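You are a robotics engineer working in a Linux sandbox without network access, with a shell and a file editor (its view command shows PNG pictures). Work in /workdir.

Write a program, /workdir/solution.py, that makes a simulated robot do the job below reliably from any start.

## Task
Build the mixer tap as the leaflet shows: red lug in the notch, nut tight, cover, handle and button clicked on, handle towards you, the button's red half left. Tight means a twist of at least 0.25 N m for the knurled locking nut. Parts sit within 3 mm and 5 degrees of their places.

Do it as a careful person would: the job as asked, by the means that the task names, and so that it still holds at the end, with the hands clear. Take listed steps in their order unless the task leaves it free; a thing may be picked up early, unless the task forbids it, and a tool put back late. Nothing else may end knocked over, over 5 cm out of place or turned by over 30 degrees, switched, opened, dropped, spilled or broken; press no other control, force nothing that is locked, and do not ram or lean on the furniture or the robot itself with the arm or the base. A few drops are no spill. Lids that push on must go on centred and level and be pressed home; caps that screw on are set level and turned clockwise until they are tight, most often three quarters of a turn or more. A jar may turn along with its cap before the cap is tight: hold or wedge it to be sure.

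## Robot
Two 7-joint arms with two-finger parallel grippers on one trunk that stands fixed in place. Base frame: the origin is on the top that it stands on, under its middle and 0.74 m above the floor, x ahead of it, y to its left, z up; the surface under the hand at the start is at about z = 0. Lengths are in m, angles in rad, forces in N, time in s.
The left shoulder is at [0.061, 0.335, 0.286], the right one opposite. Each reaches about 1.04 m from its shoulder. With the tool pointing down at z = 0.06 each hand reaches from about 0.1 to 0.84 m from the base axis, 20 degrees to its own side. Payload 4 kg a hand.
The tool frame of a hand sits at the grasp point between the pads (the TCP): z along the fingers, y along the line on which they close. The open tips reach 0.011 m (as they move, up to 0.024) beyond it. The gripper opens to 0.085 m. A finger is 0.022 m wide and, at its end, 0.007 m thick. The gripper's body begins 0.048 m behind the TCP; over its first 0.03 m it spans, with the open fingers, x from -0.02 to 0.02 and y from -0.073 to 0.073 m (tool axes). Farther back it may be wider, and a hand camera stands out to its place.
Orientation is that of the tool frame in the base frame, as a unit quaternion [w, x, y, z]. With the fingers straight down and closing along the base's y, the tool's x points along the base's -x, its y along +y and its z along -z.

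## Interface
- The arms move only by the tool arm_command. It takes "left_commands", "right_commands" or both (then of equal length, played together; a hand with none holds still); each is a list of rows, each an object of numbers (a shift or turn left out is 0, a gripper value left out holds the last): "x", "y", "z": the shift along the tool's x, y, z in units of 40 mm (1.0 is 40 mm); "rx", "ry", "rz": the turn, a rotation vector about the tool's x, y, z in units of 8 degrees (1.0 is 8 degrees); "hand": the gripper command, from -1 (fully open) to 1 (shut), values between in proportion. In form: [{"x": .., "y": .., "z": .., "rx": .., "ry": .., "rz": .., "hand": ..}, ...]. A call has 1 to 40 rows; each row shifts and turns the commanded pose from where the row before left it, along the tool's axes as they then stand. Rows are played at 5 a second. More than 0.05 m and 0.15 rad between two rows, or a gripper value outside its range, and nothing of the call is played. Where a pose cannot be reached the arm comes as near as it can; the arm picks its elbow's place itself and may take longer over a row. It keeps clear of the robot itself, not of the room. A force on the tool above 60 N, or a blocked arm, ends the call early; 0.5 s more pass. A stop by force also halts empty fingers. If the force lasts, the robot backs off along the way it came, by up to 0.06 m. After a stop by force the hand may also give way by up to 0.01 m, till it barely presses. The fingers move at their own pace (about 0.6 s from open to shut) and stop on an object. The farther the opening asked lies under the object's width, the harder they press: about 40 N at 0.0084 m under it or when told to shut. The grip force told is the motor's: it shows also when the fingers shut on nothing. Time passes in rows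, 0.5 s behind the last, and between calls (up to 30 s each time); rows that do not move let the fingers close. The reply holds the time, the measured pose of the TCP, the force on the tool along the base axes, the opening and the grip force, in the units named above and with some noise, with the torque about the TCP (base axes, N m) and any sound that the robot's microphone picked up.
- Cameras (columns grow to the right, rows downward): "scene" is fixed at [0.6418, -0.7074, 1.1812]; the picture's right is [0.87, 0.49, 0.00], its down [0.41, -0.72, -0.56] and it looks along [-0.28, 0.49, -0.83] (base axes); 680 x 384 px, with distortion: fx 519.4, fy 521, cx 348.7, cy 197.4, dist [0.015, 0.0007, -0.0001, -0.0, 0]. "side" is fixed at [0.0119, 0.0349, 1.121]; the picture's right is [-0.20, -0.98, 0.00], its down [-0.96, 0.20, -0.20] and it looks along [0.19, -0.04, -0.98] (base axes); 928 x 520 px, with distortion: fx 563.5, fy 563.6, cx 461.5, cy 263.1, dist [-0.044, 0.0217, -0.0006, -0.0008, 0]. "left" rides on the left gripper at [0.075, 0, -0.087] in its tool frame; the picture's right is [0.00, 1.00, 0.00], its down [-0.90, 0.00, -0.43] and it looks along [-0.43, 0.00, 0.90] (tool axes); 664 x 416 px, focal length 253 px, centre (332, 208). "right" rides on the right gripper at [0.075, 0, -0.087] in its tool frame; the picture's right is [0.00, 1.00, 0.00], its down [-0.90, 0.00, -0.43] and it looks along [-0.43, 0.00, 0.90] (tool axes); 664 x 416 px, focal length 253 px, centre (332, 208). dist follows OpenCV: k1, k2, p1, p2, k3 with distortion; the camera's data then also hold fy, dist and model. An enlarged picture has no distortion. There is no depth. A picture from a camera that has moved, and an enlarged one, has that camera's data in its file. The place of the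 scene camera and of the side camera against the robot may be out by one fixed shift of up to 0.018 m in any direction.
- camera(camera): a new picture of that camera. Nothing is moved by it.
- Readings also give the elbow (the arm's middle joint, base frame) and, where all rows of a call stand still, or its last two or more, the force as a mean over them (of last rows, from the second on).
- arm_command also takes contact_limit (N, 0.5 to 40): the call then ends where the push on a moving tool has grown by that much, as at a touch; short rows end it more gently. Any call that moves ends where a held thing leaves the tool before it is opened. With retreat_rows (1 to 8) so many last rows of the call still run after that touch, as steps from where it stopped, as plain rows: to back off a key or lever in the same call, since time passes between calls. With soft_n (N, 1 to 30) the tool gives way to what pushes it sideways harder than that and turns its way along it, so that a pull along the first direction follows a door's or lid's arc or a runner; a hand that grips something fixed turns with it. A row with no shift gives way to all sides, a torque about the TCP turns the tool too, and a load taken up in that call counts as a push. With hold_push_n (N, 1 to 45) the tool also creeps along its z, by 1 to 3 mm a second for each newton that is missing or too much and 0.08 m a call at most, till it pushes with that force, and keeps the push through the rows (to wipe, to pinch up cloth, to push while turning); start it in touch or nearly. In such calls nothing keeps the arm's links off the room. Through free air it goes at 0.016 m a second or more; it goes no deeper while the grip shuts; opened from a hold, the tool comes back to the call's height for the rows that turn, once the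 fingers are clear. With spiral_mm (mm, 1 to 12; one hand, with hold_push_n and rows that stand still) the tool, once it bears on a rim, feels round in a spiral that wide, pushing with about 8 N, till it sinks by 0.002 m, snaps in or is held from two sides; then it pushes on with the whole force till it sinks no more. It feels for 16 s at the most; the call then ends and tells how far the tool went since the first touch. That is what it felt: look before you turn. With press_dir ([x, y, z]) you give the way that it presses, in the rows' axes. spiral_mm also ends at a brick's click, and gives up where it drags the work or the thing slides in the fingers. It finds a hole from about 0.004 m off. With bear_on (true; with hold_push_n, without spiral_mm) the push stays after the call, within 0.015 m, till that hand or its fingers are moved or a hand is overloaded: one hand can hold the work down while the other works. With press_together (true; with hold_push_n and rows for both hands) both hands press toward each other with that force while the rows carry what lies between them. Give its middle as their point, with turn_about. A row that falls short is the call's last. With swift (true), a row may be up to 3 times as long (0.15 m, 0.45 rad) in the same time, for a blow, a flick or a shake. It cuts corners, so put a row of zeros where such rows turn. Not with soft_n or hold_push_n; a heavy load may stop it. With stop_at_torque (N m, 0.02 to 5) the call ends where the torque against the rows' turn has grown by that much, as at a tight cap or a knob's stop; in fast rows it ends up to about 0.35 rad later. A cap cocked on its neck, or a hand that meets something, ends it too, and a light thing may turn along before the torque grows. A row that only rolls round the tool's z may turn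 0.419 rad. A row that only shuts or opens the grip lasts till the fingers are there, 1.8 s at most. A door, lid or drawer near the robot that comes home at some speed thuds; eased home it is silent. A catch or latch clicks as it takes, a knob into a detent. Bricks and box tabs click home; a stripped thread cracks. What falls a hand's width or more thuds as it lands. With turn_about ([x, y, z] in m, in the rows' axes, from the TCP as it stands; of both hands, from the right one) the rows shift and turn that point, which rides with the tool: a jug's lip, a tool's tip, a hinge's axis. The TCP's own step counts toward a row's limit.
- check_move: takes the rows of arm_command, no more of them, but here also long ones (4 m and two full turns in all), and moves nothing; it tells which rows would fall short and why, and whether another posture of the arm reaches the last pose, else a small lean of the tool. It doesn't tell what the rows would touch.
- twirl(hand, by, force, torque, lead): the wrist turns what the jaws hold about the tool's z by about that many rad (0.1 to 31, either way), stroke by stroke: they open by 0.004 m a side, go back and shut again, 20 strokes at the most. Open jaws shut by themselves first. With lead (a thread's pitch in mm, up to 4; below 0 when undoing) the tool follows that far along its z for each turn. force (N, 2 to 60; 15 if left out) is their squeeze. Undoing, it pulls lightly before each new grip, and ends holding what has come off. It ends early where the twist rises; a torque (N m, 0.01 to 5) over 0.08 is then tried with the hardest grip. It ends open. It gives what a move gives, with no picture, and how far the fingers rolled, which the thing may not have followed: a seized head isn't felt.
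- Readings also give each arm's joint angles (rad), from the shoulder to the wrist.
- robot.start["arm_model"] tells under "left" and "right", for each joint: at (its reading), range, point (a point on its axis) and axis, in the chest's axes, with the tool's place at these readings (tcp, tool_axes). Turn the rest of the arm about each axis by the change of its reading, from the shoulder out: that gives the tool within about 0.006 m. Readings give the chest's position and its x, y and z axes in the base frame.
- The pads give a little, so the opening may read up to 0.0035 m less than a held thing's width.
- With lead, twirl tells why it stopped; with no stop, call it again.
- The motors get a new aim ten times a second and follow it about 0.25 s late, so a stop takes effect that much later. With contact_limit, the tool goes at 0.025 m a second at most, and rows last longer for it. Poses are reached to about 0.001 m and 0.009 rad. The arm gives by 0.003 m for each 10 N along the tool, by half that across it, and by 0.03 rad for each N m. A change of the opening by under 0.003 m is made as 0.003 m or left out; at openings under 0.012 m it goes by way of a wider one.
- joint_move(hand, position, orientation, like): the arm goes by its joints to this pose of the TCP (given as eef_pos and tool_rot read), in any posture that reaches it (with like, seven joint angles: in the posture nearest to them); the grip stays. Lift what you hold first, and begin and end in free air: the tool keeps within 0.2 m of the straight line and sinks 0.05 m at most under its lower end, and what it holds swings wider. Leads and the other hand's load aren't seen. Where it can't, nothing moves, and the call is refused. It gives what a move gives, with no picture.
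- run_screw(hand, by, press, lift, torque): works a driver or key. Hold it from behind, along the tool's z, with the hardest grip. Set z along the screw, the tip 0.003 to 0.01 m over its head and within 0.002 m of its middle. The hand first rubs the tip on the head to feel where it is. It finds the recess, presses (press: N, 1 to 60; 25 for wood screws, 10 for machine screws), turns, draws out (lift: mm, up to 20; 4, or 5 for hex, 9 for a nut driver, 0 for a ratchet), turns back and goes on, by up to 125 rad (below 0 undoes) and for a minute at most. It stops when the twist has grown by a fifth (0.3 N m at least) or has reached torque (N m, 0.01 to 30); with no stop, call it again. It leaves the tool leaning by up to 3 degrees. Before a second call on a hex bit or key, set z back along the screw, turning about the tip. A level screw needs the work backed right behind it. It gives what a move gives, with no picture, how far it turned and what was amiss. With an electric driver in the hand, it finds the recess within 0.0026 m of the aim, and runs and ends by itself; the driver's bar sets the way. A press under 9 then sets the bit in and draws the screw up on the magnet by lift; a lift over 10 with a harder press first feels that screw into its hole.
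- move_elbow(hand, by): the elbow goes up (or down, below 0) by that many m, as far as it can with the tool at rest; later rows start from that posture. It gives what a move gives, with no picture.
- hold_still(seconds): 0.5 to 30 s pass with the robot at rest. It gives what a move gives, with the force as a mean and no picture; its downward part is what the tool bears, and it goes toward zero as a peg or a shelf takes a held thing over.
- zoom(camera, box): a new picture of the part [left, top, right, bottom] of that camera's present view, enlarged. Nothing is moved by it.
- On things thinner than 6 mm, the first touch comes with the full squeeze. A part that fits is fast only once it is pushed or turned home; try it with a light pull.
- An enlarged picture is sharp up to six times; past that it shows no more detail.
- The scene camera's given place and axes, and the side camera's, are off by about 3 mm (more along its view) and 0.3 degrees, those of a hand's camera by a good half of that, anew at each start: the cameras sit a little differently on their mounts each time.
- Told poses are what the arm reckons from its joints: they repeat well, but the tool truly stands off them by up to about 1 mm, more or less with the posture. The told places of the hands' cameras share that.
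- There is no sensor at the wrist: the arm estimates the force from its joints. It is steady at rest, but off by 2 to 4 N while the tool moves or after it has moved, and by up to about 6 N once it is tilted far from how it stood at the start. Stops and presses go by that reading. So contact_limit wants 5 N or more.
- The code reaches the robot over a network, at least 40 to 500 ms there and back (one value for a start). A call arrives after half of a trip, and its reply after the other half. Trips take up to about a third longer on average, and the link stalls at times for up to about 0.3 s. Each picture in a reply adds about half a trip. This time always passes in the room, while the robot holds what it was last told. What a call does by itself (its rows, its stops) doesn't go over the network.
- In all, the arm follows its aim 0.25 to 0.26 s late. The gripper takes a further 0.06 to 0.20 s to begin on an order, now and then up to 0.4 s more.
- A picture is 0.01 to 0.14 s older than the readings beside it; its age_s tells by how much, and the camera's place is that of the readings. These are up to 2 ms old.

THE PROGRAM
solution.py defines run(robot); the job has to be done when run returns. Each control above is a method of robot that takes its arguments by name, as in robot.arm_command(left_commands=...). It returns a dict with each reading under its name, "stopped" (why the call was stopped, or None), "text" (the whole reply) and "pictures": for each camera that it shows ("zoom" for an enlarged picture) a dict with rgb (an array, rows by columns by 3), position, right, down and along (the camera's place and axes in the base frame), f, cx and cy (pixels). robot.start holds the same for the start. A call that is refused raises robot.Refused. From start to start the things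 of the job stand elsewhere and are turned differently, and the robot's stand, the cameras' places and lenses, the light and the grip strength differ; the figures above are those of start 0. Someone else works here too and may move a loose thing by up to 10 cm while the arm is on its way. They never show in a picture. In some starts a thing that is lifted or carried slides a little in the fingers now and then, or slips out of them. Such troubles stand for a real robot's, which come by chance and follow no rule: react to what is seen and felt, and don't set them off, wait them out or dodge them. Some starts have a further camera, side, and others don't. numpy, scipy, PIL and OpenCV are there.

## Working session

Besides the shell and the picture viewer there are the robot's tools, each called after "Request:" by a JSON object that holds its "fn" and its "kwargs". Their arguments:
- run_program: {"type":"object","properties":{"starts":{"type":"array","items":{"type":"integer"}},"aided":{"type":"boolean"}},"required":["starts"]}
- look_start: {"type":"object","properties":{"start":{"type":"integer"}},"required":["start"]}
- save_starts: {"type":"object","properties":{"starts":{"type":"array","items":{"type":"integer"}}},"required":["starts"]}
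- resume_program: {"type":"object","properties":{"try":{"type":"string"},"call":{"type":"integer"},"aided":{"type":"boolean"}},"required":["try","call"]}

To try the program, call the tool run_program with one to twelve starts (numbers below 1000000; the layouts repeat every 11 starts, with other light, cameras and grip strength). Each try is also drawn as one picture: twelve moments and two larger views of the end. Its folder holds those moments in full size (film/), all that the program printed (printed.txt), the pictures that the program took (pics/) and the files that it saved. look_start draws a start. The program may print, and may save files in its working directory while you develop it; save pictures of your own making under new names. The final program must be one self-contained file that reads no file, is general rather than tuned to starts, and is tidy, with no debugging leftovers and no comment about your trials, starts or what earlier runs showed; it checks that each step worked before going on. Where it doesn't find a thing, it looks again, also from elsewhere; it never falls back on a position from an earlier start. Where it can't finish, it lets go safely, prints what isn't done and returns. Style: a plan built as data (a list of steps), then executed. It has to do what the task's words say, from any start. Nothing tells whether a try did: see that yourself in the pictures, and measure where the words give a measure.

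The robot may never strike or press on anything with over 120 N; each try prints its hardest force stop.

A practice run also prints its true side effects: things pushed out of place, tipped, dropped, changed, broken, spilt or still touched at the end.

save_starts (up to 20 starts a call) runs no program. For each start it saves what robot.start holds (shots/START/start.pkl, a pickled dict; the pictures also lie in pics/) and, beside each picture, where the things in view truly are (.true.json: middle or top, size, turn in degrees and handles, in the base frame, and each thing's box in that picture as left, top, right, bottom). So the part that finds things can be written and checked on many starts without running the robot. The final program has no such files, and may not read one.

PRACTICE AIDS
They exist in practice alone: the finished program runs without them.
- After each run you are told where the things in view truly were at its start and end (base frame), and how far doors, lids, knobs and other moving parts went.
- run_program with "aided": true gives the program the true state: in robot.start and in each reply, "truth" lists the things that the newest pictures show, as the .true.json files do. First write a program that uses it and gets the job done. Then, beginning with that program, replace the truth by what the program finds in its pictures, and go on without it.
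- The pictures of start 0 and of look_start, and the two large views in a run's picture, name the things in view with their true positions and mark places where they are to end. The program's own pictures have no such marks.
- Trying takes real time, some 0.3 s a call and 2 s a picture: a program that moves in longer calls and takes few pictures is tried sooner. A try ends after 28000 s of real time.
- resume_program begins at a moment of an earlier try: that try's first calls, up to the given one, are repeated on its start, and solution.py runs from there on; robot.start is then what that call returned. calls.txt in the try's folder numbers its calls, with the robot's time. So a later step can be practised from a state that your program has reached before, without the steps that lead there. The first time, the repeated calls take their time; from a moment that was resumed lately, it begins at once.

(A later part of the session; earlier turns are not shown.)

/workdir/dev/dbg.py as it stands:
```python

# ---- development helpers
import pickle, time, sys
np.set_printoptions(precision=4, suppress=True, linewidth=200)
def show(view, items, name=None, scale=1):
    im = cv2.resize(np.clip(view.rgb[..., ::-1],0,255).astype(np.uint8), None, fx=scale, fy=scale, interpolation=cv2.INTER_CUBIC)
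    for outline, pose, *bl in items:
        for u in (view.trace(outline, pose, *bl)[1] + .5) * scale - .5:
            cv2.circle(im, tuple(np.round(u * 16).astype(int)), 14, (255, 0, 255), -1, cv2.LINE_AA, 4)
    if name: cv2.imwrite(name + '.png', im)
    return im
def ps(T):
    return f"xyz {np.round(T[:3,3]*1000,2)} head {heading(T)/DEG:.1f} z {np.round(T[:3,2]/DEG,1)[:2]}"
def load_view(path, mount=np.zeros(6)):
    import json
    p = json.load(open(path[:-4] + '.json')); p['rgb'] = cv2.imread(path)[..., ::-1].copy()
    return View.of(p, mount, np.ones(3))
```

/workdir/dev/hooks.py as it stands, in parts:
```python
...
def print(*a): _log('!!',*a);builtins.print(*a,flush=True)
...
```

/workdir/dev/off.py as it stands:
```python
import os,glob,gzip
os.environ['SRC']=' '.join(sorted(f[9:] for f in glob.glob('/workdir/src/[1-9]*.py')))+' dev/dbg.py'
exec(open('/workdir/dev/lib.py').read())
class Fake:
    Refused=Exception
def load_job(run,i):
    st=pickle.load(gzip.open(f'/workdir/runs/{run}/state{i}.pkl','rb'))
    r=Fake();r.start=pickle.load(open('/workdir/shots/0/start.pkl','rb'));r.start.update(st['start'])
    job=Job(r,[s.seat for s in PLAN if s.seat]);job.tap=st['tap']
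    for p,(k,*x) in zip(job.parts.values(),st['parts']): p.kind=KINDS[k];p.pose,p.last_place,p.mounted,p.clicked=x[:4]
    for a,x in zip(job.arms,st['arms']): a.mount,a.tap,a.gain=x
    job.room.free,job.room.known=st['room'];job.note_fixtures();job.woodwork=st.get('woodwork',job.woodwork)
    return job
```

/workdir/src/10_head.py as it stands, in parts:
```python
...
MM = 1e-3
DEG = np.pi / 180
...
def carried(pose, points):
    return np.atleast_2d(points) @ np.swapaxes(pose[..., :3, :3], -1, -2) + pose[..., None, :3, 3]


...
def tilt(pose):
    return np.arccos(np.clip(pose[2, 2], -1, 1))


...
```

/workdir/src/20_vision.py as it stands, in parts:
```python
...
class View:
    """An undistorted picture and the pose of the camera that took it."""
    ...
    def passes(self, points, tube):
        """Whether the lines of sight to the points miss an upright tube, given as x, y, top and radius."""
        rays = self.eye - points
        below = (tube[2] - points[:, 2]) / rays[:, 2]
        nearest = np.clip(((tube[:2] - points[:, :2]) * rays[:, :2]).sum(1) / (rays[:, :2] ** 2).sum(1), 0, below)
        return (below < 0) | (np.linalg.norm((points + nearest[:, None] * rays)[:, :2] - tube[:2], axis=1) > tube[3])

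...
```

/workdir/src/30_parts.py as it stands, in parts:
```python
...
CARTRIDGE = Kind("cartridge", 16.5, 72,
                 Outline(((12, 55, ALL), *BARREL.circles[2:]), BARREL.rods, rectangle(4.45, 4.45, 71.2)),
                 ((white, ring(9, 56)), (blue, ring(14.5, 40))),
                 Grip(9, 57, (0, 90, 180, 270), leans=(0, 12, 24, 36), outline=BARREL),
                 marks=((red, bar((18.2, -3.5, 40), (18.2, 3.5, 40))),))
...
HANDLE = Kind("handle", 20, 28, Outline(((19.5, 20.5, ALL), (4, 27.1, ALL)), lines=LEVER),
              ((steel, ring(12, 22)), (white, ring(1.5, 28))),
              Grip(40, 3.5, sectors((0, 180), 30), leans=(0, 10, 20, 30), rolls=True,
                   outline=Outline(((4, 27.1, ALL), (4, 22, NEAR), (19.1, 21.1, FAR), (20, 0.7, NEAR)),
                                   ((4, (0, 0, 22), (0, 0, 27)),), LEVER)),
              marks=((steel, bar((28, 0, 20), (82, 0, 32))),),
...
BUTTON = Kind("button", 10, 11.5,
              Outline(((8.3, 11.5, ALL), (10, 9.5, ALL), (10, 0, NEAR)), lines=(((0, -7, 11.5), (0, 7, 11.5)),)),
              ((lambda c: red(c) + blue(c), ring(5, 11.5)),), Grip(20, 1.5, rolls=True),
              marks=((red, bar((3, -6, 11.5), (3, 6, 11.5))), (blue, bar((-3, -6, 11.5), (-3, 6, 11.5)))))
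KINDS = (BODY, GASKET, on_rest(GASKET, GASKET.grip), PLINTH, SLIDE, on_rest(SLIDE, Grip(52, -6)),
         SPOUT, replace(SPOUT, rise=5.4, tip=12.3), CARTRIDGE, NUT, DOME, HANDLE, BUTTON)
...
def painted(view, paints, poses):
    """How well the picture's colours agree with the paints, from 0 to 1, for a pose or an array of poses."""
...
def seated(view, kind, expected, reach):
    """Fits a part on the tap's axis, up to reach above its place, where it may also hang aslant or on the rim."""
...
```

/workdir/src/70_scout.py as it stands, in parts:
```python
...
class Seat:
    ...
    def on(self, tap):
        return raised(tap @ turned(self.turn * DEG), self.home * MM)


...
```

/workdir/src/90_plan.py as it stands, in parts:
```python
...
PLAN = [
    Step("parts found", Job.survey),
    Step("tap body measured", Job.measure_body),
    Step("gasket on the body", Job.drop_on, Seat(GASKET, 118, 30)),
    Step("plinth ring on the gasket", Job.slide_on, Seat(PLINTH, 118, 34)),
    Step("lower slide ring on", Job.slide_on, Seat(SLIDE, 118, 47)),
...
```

View /workdir/my/m.png

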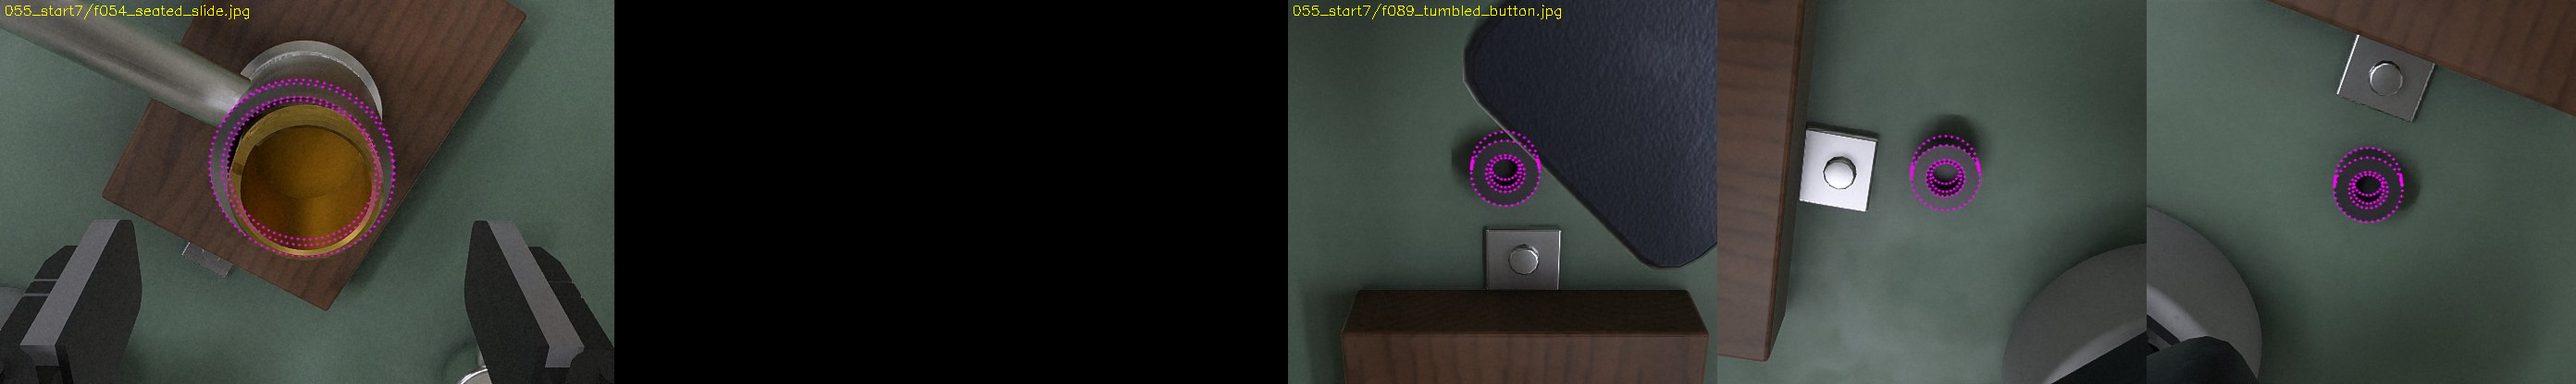

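```bash
cd /workdir && sed -n '/FUMBLE plinth/,/not found/p' runs/055_start8/log.txt | cut -c1-170 | grep -v "f..._lying" | grep -B3 -A22 "examine True" | head -90; echo; sed -n '/=== 4/,$p' runs/055_start10/log.txt | cut -c1-170 | grep -v "^   #.*joint0" | head -70
```

```text
   #399 t783 l arm_c4  p[-55.8 -75.3 140.2] F[ 0.3 -0.6 -1. ] w85.0 
   #401 t785 l arm_c4  p[-56.2 -75.1 139.6] F[ 1.7  0.2 -1.4] w85.0 
    f045_tumbled_plinth q 0.46 spot [-56. -25.   0.] xyz [-75.  -8.  68.] tilt 129 50s
  examine True askew
   #403 t813 l arm_c6  p[-56.5 -74.5 290.3] F[ 0.2  1.6 -1.1] w85.0 
   #404 t816 l joint0  p[145.  183.4 370.7] F[ 0.7 -1.3 -2.1] w85.0 
   #406 t822 r joint0  p[-131.8  -39.8  289.5] F[ 0.9 -2.2  1.1] w85.0 
  take right cost 20.64 yaw -101 lean 44 swivel -0.00
   #408 t824 r arm_c1 [-0.74] p[-131.6  -39.8  289.5] F[ 0.9 -2.2  1.3] w74.5 
   #409 t825 r arm_c5  p[-131.2  -40.6  123.1] F[ 0.  -1.5  3.1] w74.5 
   #410 t826 r arm_c2  p[-114.6  -34.4  105.7] F[-1.5 -2.4  2.8] w74.5 
   #411 t827 r arm_c1  p[-115.3  -33.2  106.1] F[-1.5 -2.3  2. ] w74.5 
   #412 t830 r arm_c12 {'contact_limit': 6} p[-86.1 -22.1  73.1] F[-2.3 -4.2  1.9] w74.5 
   #413 t831 r arm_c1 [-0.08] p[-85.9 -22.   73. ] F[-2.3 -4.1  1.9] w46.4 
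!! plinth ring on the gasket: the plinth ring isn't in the fingers
   #414 t833 r arm_c1 [-0.74] p[-85.9 -22.   73. ] F[-2.2 -4.1  1.9] w74.5 
   #416 t835 r arm_c9  p[-85.6 -22.  290.5] F[-2.  -0.9  0.1] w74.5 
   #418 t842 r joint0  p[ 190.9 -220.5  369.8] F[-1.4  0.3 -2.9] w74.5 
   #420 t845 l joint0  p[-35.  -47.8 359.5] F[ 1.5  1.9 -1.9] w85.0 
  take left cost 4.92 yaw -9 lean 0 swivel 0.00
  odd spots [[-69.0, -50.0]]
  examine False 
   #430 t872 l joint0  p[-68.5 -99.6 289.7] F[-0.5  0.6 -1.6] w85.0 
  take left cost 9.37 yaw 35 lean 0 swivel -0.45
   #432 t874 l arm_c3  p[ -68.8 -100.   190.4] F[-0.8 -0.2 -2.2] w85.0 
   #434 t877 l arm_c13  p[ -68.7 -100.   190.7] F[ 1.6  1.2 -1.5] w85.0 
--
   #573 t1211 r arm_c13  p[  4.  133.3 140.4] F[ 0.3  1.3 -2.3] w85.0 
   #575 t1214 r arm_c13  p[  4.2 133.  139.8] F[-1.3 -0.8 -1.8] w85.0 
    f054_tumbled_plinth q 0.43 spot [-46. 133.   0.] xyz [-55. 151.  61.] tilt 86 27s
  examine True askew
   #577 t1236 r arm_c6  p[  3.9 132.7 290.2] F[-0.5 -0.6 -2.1] w85.0 
   #579 t1239 r joint0  p[-19.5 151.2 289.8] F[-0.9 -1.1 -2.1] w85.0 
  take right cost 11.15 yaw 179 lean 24 swivel -0.00
   #581 t1241 r arm_c1 [-0.74] p[-19.5 151.1 289.6] F[-0.9 -1.1 -2.1] w74.5 
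   #582 t1242 r arm_c5  p[-19.6 150.5 137.2] F[-0.6  0.3 -1.9] w74.5 
   #583 t1243 r arm_c2  p[-29.9 151.3 114.6] F[-0.6  0.8 -2.1] w74.5 
   #584 t1246 r arm_c12 {'contact_limit': 6} p[-47.3 150.8  73.9] F[-0.8  0.5 -0.3] w74.5 
   #585 t1248 r arm_c1 [-0.08] p[-47.2 150.9  74. ] F[-0.8  0.3 -0.4] w46.4 
!! plinth ring on the gasket: the plinth ring isn't in the fingers
   #586 t1249 r arm_c1 [-0.74] p[-47.2 150.8  73.9] F[-0.8  0.4 -0.4] w74.5 
   #587 t1251 r arm_c9  p[-47.3 150.5 290.9] F[-1.9  1.2 -4.4] w74.5 
   #588 t1253 l joint0  p[219.7 388.1 369.9] F[-0.3  0.7 -0.2] w85.0 
   #590 t1259 r joint0  p[-15.2 151.  359.4] F[-1.3 -0.6 -2.3] w74.5 
  take right cost 0.72 yaw 110 lean 0 swivel -0.00
   #592 t1260 r arm_c1 [-1.0] p[-15.4 150.9 359.4] F[-1.2 -0.6 -2. ] w85.0 
  odd spots [[454.0, 99.0], [199.0, -153.0]]
   #601 t1275 r joint0  p[405.1  98.3 289.2] F[-2.7  0.4 -0.8] w85.0 
  take right cost -0.55 yaw 140 lean 0 swivel -0.00
   #603 t1277 r arm_c5  p[404.   99.2 139.5] F[-0.5  0.6  0.6] w85.0 
   #605 t1280 r arm_c13  p[403.9  98.9 139.5] F[ 0.2 -0.1  0.6] w85.0 
   #607 t1284 r arm_c13  p[404.4  98.9 140. ] F[-0.3 -1.6 -0.7] w85.0 
    f058_tumbled_plinth q 0.27 spot [454.  99.   0.] xyz [466. 111.  28.] tilt 87 21s

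=== 4 lower slide ring on (call 202, t 351, real 500)
   #203 t354 r arm_c5  p[254.7 198.3 289.4] F[-0.8  0.2 -1.1] w74.0 
  take left cost 1.61 yaw -45 lean 16 swivel 0.00
   #208 t367 l arm_c1 [-0.6] p[361.8 398.3 290.1] F[-0.8  2.2  0.9] w68.4 
   #209 t369 l arm_c6  p[361.3 398.5  98.1] F[0.3 0.1 0.2] w68.4 
    f036_lying_slide q 0.11 xyz [344.83 419.85   0.01] head 120.0 z [-0. -0.] | d [0.8 4.1 0. ] 0.0deg
    f037_lying_slide q 0.03 xyz [357.77 411.99  14.17] head -93.0 z [ 0. -0.] | d [13.8 -3.8  0.2] 147.0deg
   #211 t372 l arm_c8  p[361.1 398.1 290.3] F[-0.7  0.6 -1.5] w68.4 
  take left cost 0.07 yaw 50 lean 0 swivel 0.00
   #215 t378 l arm_c1 [-1.0] p[343.6 416.  360.1] F[-0.7  0.6  0.3] w85.1 
  odd spots [[353.0, 417.0], [467.0, 243.0]]
  take left cost -1.39 yaw 170 lean 0 swivel 0.00
   #226 t392 l arm_c6  p[349.2 414.3  99.9] F[1.3 0.9 0.8] w85.1 
   #228 t395 l arm_c13  p[349.4 414.3 100. ] F[1.5 0.9 0.2] w85.1 
   #230 t399 l arm_c13  p[349.6 413.7  99.7] F[-3.   0.9  0.4] w85.1 
    f038_tumbled_slide q 0.76 spot [350. 414.   0.] xyz [352. 417.   9.] tilt 22 44s
    f039_lying_slide q 0.15 xyz [351.2  417.87  -0.02] head -119.6 z [-0. -0.] | d [-1.  1. -0.] 0.0deg
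    f040_lying_slide q 0.18 xyz [352.36 415.79   0.  ] head -119.6 z [0. 0.] | d [ 0.1 -1.   0. ] 0.0deg
    f041_lying_slide q 0.20 xyz [353.47 415.74  -0.09] head -119.6 z [ 0. -0.] | d [ 1.3 -1.1 -0.1] 0.0deg
    f042_lying_slide q 0.05 xyz [356.06 416.52  14.22] head -146.6 z [ 0. -0.] | d [ 3.8 -0.3  0.2] 27.0deg
    f043_lying_slide q 0.02 xyz [353.64 419.46  13.83] head 99.4 z [ 0. -0.] | d [ 1.4  2.6 -0.2] 141.0deg
    f044_lying_slide q 0.08 xyz [349.09 415.48  13.99] head 135.4 z [-0.  0.] | d [-3.1 -1.3 -0. ] 105.0deg
  examine True askew
   #232 t417 l arm_c8  p[349.2 414.8 289.2] F[0.  0.2 1. ] w85.1 
  take right cost 3.30 yaw 116 lean 40 swivel -0.00
   #237 t429 r arm_c1 [-0.6] p[336.1 367.4 289.5] F[-0.4 -0.5 -0.8] w68.0 
   #238 t431 r arm_c6  p[336.6 366.9  82.8] F[-0.3 -0.7 -0.9] w68.0 
   #239 t432 r arm_c2  p[340.  382.9  63.6] F[-1.7 -0.7  0.3] w68.0 
   #240 t438 r arm_c25 {'contact_limit': 6} p[344.8 407.2  31.8] F[-0.9  0.5  0.8] w68.0 stopped in row 25 (right hand): TOUCH
   #241 t439 r arm_c2  p[339.1 381.2  60.6] F[-0.8  0.  -0.4] w68.0 
!! lower slide ring on: the fingers met something on their way to the slide ring
  take left cost 0.06 yaw 50 lean 0 swivel 0.00
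  odd spots [[352.0, 422.0]]
   #252 t456 r arm_c10  p[337.3 381.3 287.2] F[-0.9 -0.9 -0.4] w68.0 
  take left cost -1.39 yaw 170 lean 0 swivel 0.00
   #257 t466 l arm_c6  p[349.4 413.9  99.6] F[-1.9  1.7  1.1] w85.1 
   #259 t470 l arm_c13  p[349.2 415.   99.7] F[1.2 2.2 0.8] w85.1 
   #261 t473 l arm_c13  p[349.  414.6 100. ] F[ 0.2  1.9 -1.2] w85.1 
    f045_tumbled_slide q 0.74 spot [350. 415.   0.] xyz [352. 417.  10.] tilt 22 26s
    f046_lying_slide q 0.16 xyz [350.88 418.37  -0.03] head -119.6 z [-0.  0.] | d [-1.3  1.3 -0. ] 0.0deg
    f047_lying_slide q 0.15 xyz [351.78 416.49  -0.01] head -119.6 z [-0. -0.] | d [-0.4 -0.6 -0. ] 0.0deg
    f048_lying_slide q 0.19 xyz [353.36 415.91  -0.08] head -119.6 z [ 0. -0.] | d [ 1.2 -1.2 -0.1] 0.0deg
    f049_lying_slide q 0.04 xyz [353.98 416.26  13.97] head -146.6 z [ 0. -0.] | d [ 1.8 -0.9 -0. ] 27.0deg
    f050_lying_slide q 0.02 xyz [353.96 419.9   13.92] head 99.4 z [ 0. -0.] | d [ 1.8  2.8 -0.1] 141.0deg
    f051_lying_slide q 0.07 xyz [349.05 415.6   13.91] head -44.6 z [-0.  0.] | d [-3.1 -1.5 -0.1] 75.0deg
  examine True askew
   #263 t494 l arm_c8  p[349.9 415.  289. ] F[ 0.7  2.6 -1.1] w85.1 
  take right cost 3.30 yaw 115 lean 40 swivel -0.00
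   #268 t506 r arm_c1 [-0.6] p[336.2 367.4 290.1] F[-0.2 -0.7 -1.2] w68.0 
   #269 t508 r arm_c6  p[337.  367.5  82.9] F[-0.5 -0.4 -1.4] w68.0 
   #270 t509 r arm_c2  p[340.5 383.4  63.6] F[-1.1 -0.4 -0.1] w68.0 
   #271 t514 r arm_c25 {'contact_limit': 6} p[345.4 407.6  31.4] F[-1.7 -0.3  1.2] w68.0 stopped in row 25 (right hand): TOUCH
   #272 t515 r arm_c2  p[339.2 381.6  60.5] F[-1.  -0.1 -0.5] w68.0 
!! lower slide ring on: the fingers met something on their way to the slide ring
  take left cost 0.06 yaw 50 lean 0 swivel 0.00
  odd spots [[349.0, 417.0]]
   #283 t532 r arm_c10  p[338.1 381.2 288.8] F[-1.6  0.1 -1.1] w68.0 
  take left cost -1.39 yaw 170 lean 0 swivel 0.00
   #288 t543 l arm_c6  p[349.1 414.   99.2] F[1.7 2.4 0.2] w85.1 
   #290 t546 l arm_c13  p[349.3 414.4  99.9] F[ 0.2  3.1 -1.1] w85.1 
   #292 t549 l arm_c13  p[348.5 414.6  99.5] F[-0.9  0.4 -0.1] w85.1 
    f052_tumbled_slide q 0.78 spot [349. 414.   0.] xyz [352. 417.  10.] tilt 22 46s
    f053_lying_slide q 0.13 xyz [350.39 421.83   0.04] head -178.5 z [-0. -0.] | d [-2.   4.8  0. ] 0.0deg
    f054_lying_slide q 0.20 xyz [350.31 414.2    0.13] head -178.5 z [0. 0.] | d [-2.1 -2.8  0.1] 0.0deg
    f055_lying_slide q 0.20 xyz [353.66 416.09  -0.04] head -178.5 z [ 0. -0.] | d [ 1.3 -1.  -0. ] 0.0deg
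    f056_lying_slide q 0.04 xyz [354.65 416.35  14.  ] head -142.5 z [ 0. -0.] | d [ 2.3 -0.7  0. ] 36.0deg
    f057_lying_slide q 0.02 xyz [354.07 419.95  13.87] head -82.5 z [ 0. -0.] | d [ 1.7  2.9 -0.1] 96.0deg
    f058_lying_slide q 0.08 xyz [349.4  415.89  13.89] head -46.5 z [ 0. -0.] | d [-3.  -1.2 -0.1] 132.0deg
  examine True askew
   #294 t568 l arm_c8  p[349.  414.5 289.7] F[-0.8  2.2  1.2] w85.1 
```

```bash
cd /workdir && sed -n '/=== 2/,/=== 3/p' runs/055_start10/log.txt | cut -c1-170 | grep -v "^   #.*joint0" | head -70;  sed -n '/=== 2/,/=== 3/p' runs/055_start14/log.txt | cut -c1-170 | grep "tumbled\|TOUCH\|take.*lean [1-9]\|!!\|set down" | head -50
```

```text
=== 2 gasket on the body (call 80, t 125, real 198)
  take left cost 2.10 yaw 135 lean 24 swivel 0.00
   #84 t130 l arm_c1 [0.61] p[250.2 601.4 289.7] F[-1.4  1.7  0.4] w16.0 
   #85 t132 l arm_c6  p[249.8 600.5 103.9] F[-0.1  1.5  0. ] w16.0 
    f011_lying_gasket q 0.00 xyz [260.19 549.83   0.09] head 120.0 z [-0.  0.] | d [  4.6 -11.    0.2] 0.0deg
    f012_lying_gasket q 0.85 xyz [253.48 561.41  13.74] head -60.0 z [ 0. -0.] | d [-2.1  0.6 -0.2] 180.0deg
   #87 t134 l arm_c4  p[265.1 584.1  47.5] F[-2.9  2.6 -0.1] w16.0 
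   #88 t135 l arm_c1  p[266.1 583.5  47.7] F[-2.5  2.9  1. ] w16.0 
    f013_still_gasket q 0.72 d [-0.2 -0.4  0.1]
   #90 t137 l arm_c6 {'contact_limit': 6} p[267.3 582.3  40.3] F[-2.3  3.1  0. ] w16.4 stopped in row 6 (left hand): TOUCH
   #91 t138 l arm_c1 [1.0] p[267.3 582.6  40.8] F[-1.5  4.2  0.8] w5.9 
   #92 t140 l arm_c3 [0.66] p[267.1 582.3  61.2] F[0.1 3.  1.1] w14.8 
   #93 t141 l arm_c1 [1.0] p[267.  582.6  61.2] F[0.2 3.  1.1] w0.0 
!! FUMBLE gasket [ -2. 362.  34.] w 0.0
!! gasket on the body: fumbled
   #94 t142 l arm_c1 [0.61] p[267.  582.6  61.2] F[0.1 3.1 1.1] w16.7 
   #95 t145 l arm_c10  p[266.4 582.2 290.3] F[-0.6  4.2  0.4] w16.7 
  take left cost 0.05 yaw 66 lean 0 swivel 0.00
   #99 t150 l arm_c1 [-1.0] p[253.  561.  360.3] F[-1.8  3.6  0.2] w84.8 
  odd spots [[245.0, 570.0]]
  take left cost -1.41 yaw -160 lean 0 swivel 0.00
   #110 t168 l arm_c6  p[247.3 566.1  99.1] F[-0.3  2.2  1. ] w84.8 
   #112 t171 l arm_c13  p[247.1 566.3  99.6] F[-0.8  1.3 -1.4] w84.8 
   #114 t175 l arm_c13  p[247.3 566.2  99.6] F[0.  3.1 0.3] w84.8 
    f014_tumbled_gasket q 0.84 spot [248. 567.   0.] xyz [247. 566.  14.] tilt 0 51s
    f015_lying_gasket q 0.00 xyz [243.47 566.61   0.09] head -32.1 z [-0. -0.] | d [-3.7  0.4  0.1] 0.0deg
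    f016_lying_gasket q 0.00 xyz [247.31 562.36   0.09] head -32.1 z [0. 0.] | d [ 0.1 -3.9  0.1] 0.0deg
    f017_lying_gasket q 0.00 xyz [250.42 566.81  -0.01] head -32.1 z [ 0. -0.] | d [ 3.2  0.6 -0. ] 0.0deg
    f018_lying_gasket q 0.92 xyz [247.23 566.37  13.99] head 120.9 z [0. 0.] | d [ 0.   0.1 -0. ] 153.0deg
    f019_lying_gasket q 0.78 xyz [247.05 566.21  13.87] head -56.1 z [0. 0.] | d [-0.1 -0.  -0.1] 24.0deg
    f020_lying_gasket q 0.71 xyz [247.53 566.11  13.9 ] head -53.1 z [0. 0.] | d [ 0.3 -0.1 -0.1] 21.0deg
  examine True 
   #116 t192 l arm_c8  p[247.6 567.  289.6] F[-1.4  2.6  1.1] w84.8 
  take left cost 2.12 yaw 136 lean 24 swivel 0.00
   #120 t200 l arm_c1 [0.61] p[241.4 606.3 289.8] F[-2.1  1.4  0.6] w16.0 
   #121 t202 l arm_c6  p[240.5 606.6 104.4] F[-0.6  2.   1. ] w16.0 
    f021_lying_gasket q 0.00 xyz [255.47 554.38  -0.01] head 120.9 z [ 0. -0.] | d [  8.2 -12.    0. ] 0.0deg
    f022_lying_gasket q 0.83 xyz [247.32 565.82  13.82] head 117.9 z [ 0. -0.] | d [ 0.1 -0.6 -0.2] 3.0deg
   #123 t204 l arm_c4  p[260.6 587.4  47.8] F[ 0.4  4.1 -0.5] w16.0 
    f023_still_gasket q 0.72 d [-0.2  0.  -0.2]
   #125 t206 l arm_c6 {'contact_limit': 6} p[262.6 585.8  36.7] F[-0.5  2.6  0.1] w16.0 
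   #126 t207 l arm_c1 [1.0] p[262.6 585.8  36.9] F[-0.1  2.7  0.9] w6.8 
   #127 t208 l arm_c5  p[262.4 585.5  72.4] F[-1.8  1.9 -0.3] w6.8 
   #128 t209 r arm_c2  p[252.6 205.2 289.9] F[-0.3  0.8  0.8] w85.1 
   #131 t220 l arm_c33  p[244.4 176.1 197.9] F[-0.7  0.2 -0.9] w5.9 
  carried, tcp z 0.198 yaw -30 lean 24
   #132 t221 l arm_c2  p[244.4 176.3 157.4] F[-1.3  0.2  0.4] w5.9 
    f024_gripped_gasket q 0.68 xyz [252.04 198.95 133.23] head -45.1 z [-1.5  0.6] | d [-1.  -1.  -1.1] 1.9deg
   #134 t224 l arm_c1  p[246.7 176.6 146.6] F[-1.4  1.4 -0.8] w5.9 
   #135 t226 l arm_c8 {'contact_limit': 6} p[246.2 177.1 144.5] F[-0.7  0.1  0.1] w5.9 stopped in row 6 (left hand): TOUCH
  lower to 115.0 -> 120.4
   #136 t226 l arm_c1  p[246.4 177.  145.3] F[-0.1  0.1 -1.1] w5.9 
   #137 t228 l arm_c1 [0.61] p[246.5 177.  145.3] F[ 0.  -0.1 -1.1] w16.7 
   #138 t228 l arm_c1  p[246.3 176.8 168.4] F[ 1.1  0.8 -1.3] w16.7 
   #139 t230 l arm_c1 [-1.0] p[246.3 176.8 167.9] F[ 1.2  0.9 -0.9] w85.1 
    f025_seated_gasket q 0.84 xyz [253.47 199.75  29.71] head -179.9 z [-0. -0.] | d [-0.2  0.1 -0.3] 0.3deg
  inspect gasket -0.3 mm 0.0 deg
=== 3 plinth ring on the gasket (call 140, t 230, real 335)
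  take right cost 2.15 yaw 123 lean 24 swivel -0.00
   #80 t157 r arm_c6 {'contact_limit': 6} p[161.8 240.   40.6] F[-1.7 -0.1 -3. ] w16.3 stopped in row 6 (right hand): TOUCH
!! FUMBLE gasket [-56. 153. 100.] w 0.0
!! gasket on the body: fumbled
    f014_tumbled_gasket q 0.78 spot [206. 110.   0.] xyz [198. 106.  14.] tilt 31 56s
  take right cost 1.32 yaw 74 lean 22 swivel -0.00
   #116 t246 r arm_c25 {'contact_limit': 6} p[231.9  98.9  28.5] F[-1.2 -0.9 -2.1] w16.3 stopped in row 24 (right hand): TOUCH
!! gasket on the body: the fingers met something on their way to the gasket
    f021_tumbled_gasket q 0.73 spot [203. 116.   0.] xyz [199. 106.  14.] tilt 31 49s
  take right cost 1.25 yaw 74 lean 22 swivel -0.00
   #147 t323 r arm_c25 {'contact_limit': 6} p[231.9  98.2  28.4] F[-1.8  0.6 -1.1] w16.0 stopped in row 24 (right hand): TOUCH
!! gasket on the body: the fingers met something on their way to the gasket
    f028_tumbled_gasket q 0.78 spot [207. 115.   0.] xyz [200. 105.  14.] tilt 30 33s
  take right cost 1.19 yaw 74 lean 22 swivel -0.00
   #177 t398 r arm_c25 {'contact_limit': 6} p[232.5  97.9  28.4] F[-1.1  0.1 -1.6] w16.0 stopped in row 25 (right hand): TOUCH
!! gasket on the body: the fingers met something on their way to the gasket
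    f035_tumbled_gasket q 0.77 spot [211. 114.   0.] xyz [200. 105.  14.] tilt 30 41s
  take right cost 1.20 yaw 74 lean 21 swivel -0.00
   #207 t469 r arm_c25 {'contact_limit': 6} p[232.5  97.5  28.6] F[-0.6  0.2 -1.2] w16.3 stopped in row 25 (right hand): TOUCH
!! gasket on the body: the fingers met something on their way to the gasket
    f042_tumbled_gasket q 0.78 spot [199. 104.   0.] xyz [200. 104.  13.] tilt 29 28s
  take right cost 1.17 yaw 74 lean 21 swivel -0.00
   #237 t544 r arm_c25 {'contact_limit': 6} p[233.1  97.3  28.4] F[-0.7  0.1 -1.4] w16.3 stopped in row 25 (right hand): TOUCH
!! gasket on the body: the fingers met something on their way to the gasket
    f049_tumbled_gasket q 0.78 spot [199. 103.   0.] xyz [200. 104.  13.] tilt 29 50s
  take right cost 1.16 yaw 74 lean 21 swivel -0.00
   #267 t616 r arm_c25 {'contact_limit': 6} p[233.3  96.6  28.4] F[-0.1  0.5 -1.3] w16.3 stopped in row 25 (right hand): TOUCH
!! gasket on the body: the fingers met something on their way to the gasket
    f056_tumbled_gasket q 0.80 spot [200. 103.   0.] xyz [201. 103.  13.] tilt 29 58s
  take right cost 1.17 yaw 74 lean 20 swivel -0.00
   #297 t690 r arm_c25 {'contact_limit': 6} p[233.8  96.7  28.5] F[-1.1  0.9 -0.6] w16.3 stopped in row 25 (right hand): TOUCH
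!! gasket on the body: the fingers met something on their way to the gasket
    f063_tumbled_gasket q 0.79 spot [200. 103.   0.] xyz [201. 103.  13.] tilt 29 35s
  take right cost 1.18 yaw 74 lean 20 swivel -0.00
   #328 t763 r arm_c25 {'contact_limit': 6} p[231.9  97.6  28.3] F[-1.   0.1 -1.1] w16.3 stopped in row 24 (right hand): TOUCH
  set down at tilt 0 from 29
   #334 t776 r arm_c14 {'contact_limit': 6} p[346.6  67.5  28.1] F[-0.8 -1.3 -0.2] w6.1 stopped in row 14 (right hand): TOUCH
    f070_tumbled_gasket q 0.87 spot [321.  67.  -0.] xyz [321.  67.  -0.] tilt 0 17s
  take left cost 1.46 yaw -135 lean 24 swivel 0.00
   #368 t844 l arm_c6 {'contact_limit': 6} p[308.1  88.2  26.9] F[1.3 0.8 0.8] w16.7 stopped in row 6 (left hand): TOUCH
   #379 t863 l arm_c9 {'contact_limit': 6} p[233.9 -87.8 144.2] F[ 2.4  0.4 -1.2] w6.1 stopped in row 9 (left hand): TOUCH
```

```bash
cd /workdir && cat > dev/neg1.py <<'E'
exec(open('/workdir/dev/off.py').read())
seats=[s.seat for s in PLAN if s.seat];seats=[s for i,s in enumerate(seats) if s not in seats[:i]]
rows=[]
for run in sorted(glob.glob('/workdir/runs/046_start*')+glob.glob('/workdir/runs/05[45]_start*')):
    last={}
    for f in sorted(glob.glob(run+'/f*_seated_*.pkl')):
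        d=pickle.load(open(f,'rb'));k=KINDS[d['kind']]
        i=min((i for i,s in enumerate(seats) if s.kind.name==k.name),key=lambda i:abs(seats[i].home*MM-d['guess'][2,3]))
        last[i]=(f,d)
    for i,(f,d) in last.items():
        v=View(d['rgb'].astype(np.float32),d['pose'],d['f'],d['centre']);tap=d['guess']@np.linalg.inv(seats[i].on(np.eye(4)))
        for j,lab in((i,'pos'),(i+1,'neg')):
            if j>=len(seats): continue
            s=seats[j];e=s.on(tap)
            P,q=(d['fit'],d['q']) if lab=='pos' else seated(v,s.kind,e,(s.meets-s.home+8)*MM)
            tube=np.append(e[:2,3],[0.118,0.0205])
            pts=s.kind.paints[0][1];vis=v.passes(carried(P,pts*MM),tube) if s.kind not in(CARTRIDGE,HANDLE,BUTTON) else np.ones(len(pts),bool)
            col=painted(v,((s.kind.paints[0][0],pts[vis]),),P) if vis.any() else -1
            rows.append((j,lab,q,(P[2,3]-e[2,3])/MM,tilt(P)/DEG,col,f[14:]))
pickle.dump(rows,open('/workdir/my/neg.pkl','wb'))
for j,s in enumerate(seats):
    p=np.array([r[2:6] for r in rows if r[0]==j and r[1]=='pos'])
    print(j,s.kind.name,'pos n',len(p),'q',np.round(np.sort(p[:,0])[[0,1,2,len(p)//2]],2),'ex',np.round(np.sort(p[:,1])[[0,1,-2,-1]],1),'tilt',np.round(np.sort(p[:,2])[-3:],1),'col',np.round(np.sort(p[:,3])[[0,1,2,len(p)//2]],2))
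    for r in sorted([r for r in rows if r[0]==j and r[1]=='neg'],key=lambda r:-r[2])[:4]: print('      neg',np.round(r[2:6],2),r[6])
E
time python3 dev/neg1.py
```

```text
0 gasket pos n 22 q [0.78 0.8  0.81 0.86] ex [-0.7 -0.6  0.8 39.9] tilt [ 0.3  0.3 11.1] col [0.94 1.   1.   1.  ]
1 plinth ring pos n 22 q [0.32 0.76 0.78 0.87] ex [-0.3 -0.3  0.7  0.8] tilt [0.4 0.5 9.4] col [0.59 0.59 0.62 0.67]
      neg [0.52 4.8  0.03 1.  ] 055_start11/f016_seated_gasket.pkl
      neg [0.51 5.28 0.02 1.  ] 046_start53/f016_seated_gasket.pkl
      neg [0.51 4.91 8.   1.  ] 054_start2/f016_seated_gasket.pkl
      neg [0.49 5.88 8.96 1.  ] 054_start1/f016_seated_gasket.pkl
2 slide ring pos n 20 q [0.69 0.7  0.71 0.78] ex [-0.   0.   1.1  1.5] tilt [0.3 0.3 0.3] col [0.52 0.53 0.61 0.79]
      neg [ 0.63  0.21 10.73  0.  ] 055_start12/f037_seated_plinth.pkl
      neg [ 0.56  2.07 11.6   0.01] 046_start50/f023_seated_plinth.pkl
      neg [ 0.53 -4.58  0.14  0.  ] 054_start5/f029_seated_plinth.pkl
      neg [ 0.52 -2.57  0.14  0.04] 046_start52/f023_seated_plinth.pkl
3 spout pos n 20 q [0.68 0.68 0.69 0.75] ex [-1.9 -1.3  2.1  2.8] tilt [0.6 0.6 0.7] col [0.61 0.62 0.63 0.71]
      neg [0.28 4.36 0.24 0.14] 054_start5/f034_seated_slide.pkl
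      neg [0.26 4.91 0.25 0.35] 054_start3/f032_seated_slide.pkl
      neg [0.22 3.92 0.12 0.04] 055_start13/f041_seated_slide.pkl
      neg [ 0.22 57.07 24.19  0.58] 046_start54/f025_seated_slide.pkl
4 slide ring pos n 20 q [0.51 0.74 0.75 0.82] ex [-1.6  0.3  1.7  2.1] tilt [1.5 1.6 7.9] col [0.   0.55 0.63 0.81]
      neg [ 0.67 -3.51  0.24  0.38] 046_start54/f032_seated_spout.pkl
      neg [ 0.65 -3.45  0.05  0.  ] 054_start3/f037_seated_spout.pkl
      neg [ 0.63 -3.34  0.11  0.  ] 046_start56/f034_seated_spout.pkl
      neg [ 0.61 -3.    0.22  0.  ] 055_start13/f053_seated_spout.pkl
5 cartridge pos n 20 q [0.7  0.78 0.78 0.82] ex [-0.5 -0.4  1.5  1.5] tilt [0.5 0.5 0.6] col [0.61 0.84 0.94 0.97]
      neg [ 0.47 30.62 24.65  0.08] 054_start6/f079_seated_slide.pkl
      neg [ 0.44 28.34 24.63  0.  ] 046_start50/f041_seated_slide.pkl
      neg [ 0.43 30.16 23.46  0.  ] 046_start53/f037_seated_slide.pkl
      neg [ 0.42 30.01 23.81  0.02] 046_start56/f039_seated_slide.pkl
6 nut pos n 20 q [0.5  0.52 0.54 0.6 ] ex [-1.2 -1.2  0.7  0.8] tilt [0.4 0.5 0.5] col [0.27 0.55 0.59 0.8 ]
      neg [ 0.54 -1.36 29.25  0.62] 054_start4/f056_seated_cartridge.pkl
      neg [ 0.48 -4.09 15.56  0.54] 046_start55/f042_seated_cartridge.pkl
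      neg [ 0.45  1.11 38.47  0.45] 054_start5/f059_seated_cartridge.pkl
      neg [ 0.45  0.83 38.19  0.39] 054_start6/f094_seated_cartridge.pkl
7 dome cover pos n 20 q [0.77 0.79 0.79 0.83] ex [-0.4 -0.4  0.2  0.4] tilt [0.2 0.3 0.3] col [1. 1. 1. 1.]
      neg [ 0.29 -0.52 30.    0.2 ] 046_start53/f046_seated_nut.pkl
      neg [ 0.28  2.73 27.12  0.34] 046_start57/f048_seated_nut.pkl
      neg [ 0.27 -0.54 32.22  0.6 ] 055_start11/f057_seated_nut.pkl
      neg [ 0.26 -0.04  0.03  0.49] 046_start56/f050_seated_nut.pkl
8 handle pos n 20 q [0.57 0.66 0.68 0.73] ex [-2.6 -1.7  1.6  1.8] tilt [0.7 0.8 0.8] col [1. 1. 1. 1.]
      neg [  0.52 -22.98  20.56   1.  ] 046_start54/f054_seated_dome.pkl
      neg [  0.51 -24.01  11.98   1.  ] 055_start7/f081_seated_dome.pkl
      neg [  0.49 -23.42  14.18   1.  ] 046_start53/f052_seated_dome.pkl
      neg [  0.39 -23.08  11.9    1.  ] 054_start3/f057_seated_dome.pkl
9 button pos n 18 q [0.18 0.77 0.78 0.84] ex [-50.7  -1.2   1.    1. ] tilt [ 0.4  0.5 31.1] col [0.   0.83 0.86 1.02]
      neg [  0.62 -51.11  27.16   0.  ] 055_start12/f071_seated_handle.pkl
      neg [  0.57 -50.83  28.36   0.  ] 054_start1/f088_seated_handle.pkl
      neg [  0.55 -50.99  28.67   0.  ] 046_start56/f062_seated_handle.pkl
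      neg [  0.53 -51.09  27.04   0.  ] 055_start11/f075_seated_handle.pkl
real	1m48.485s
user	1m46.714s
sys	0m1.476s
```

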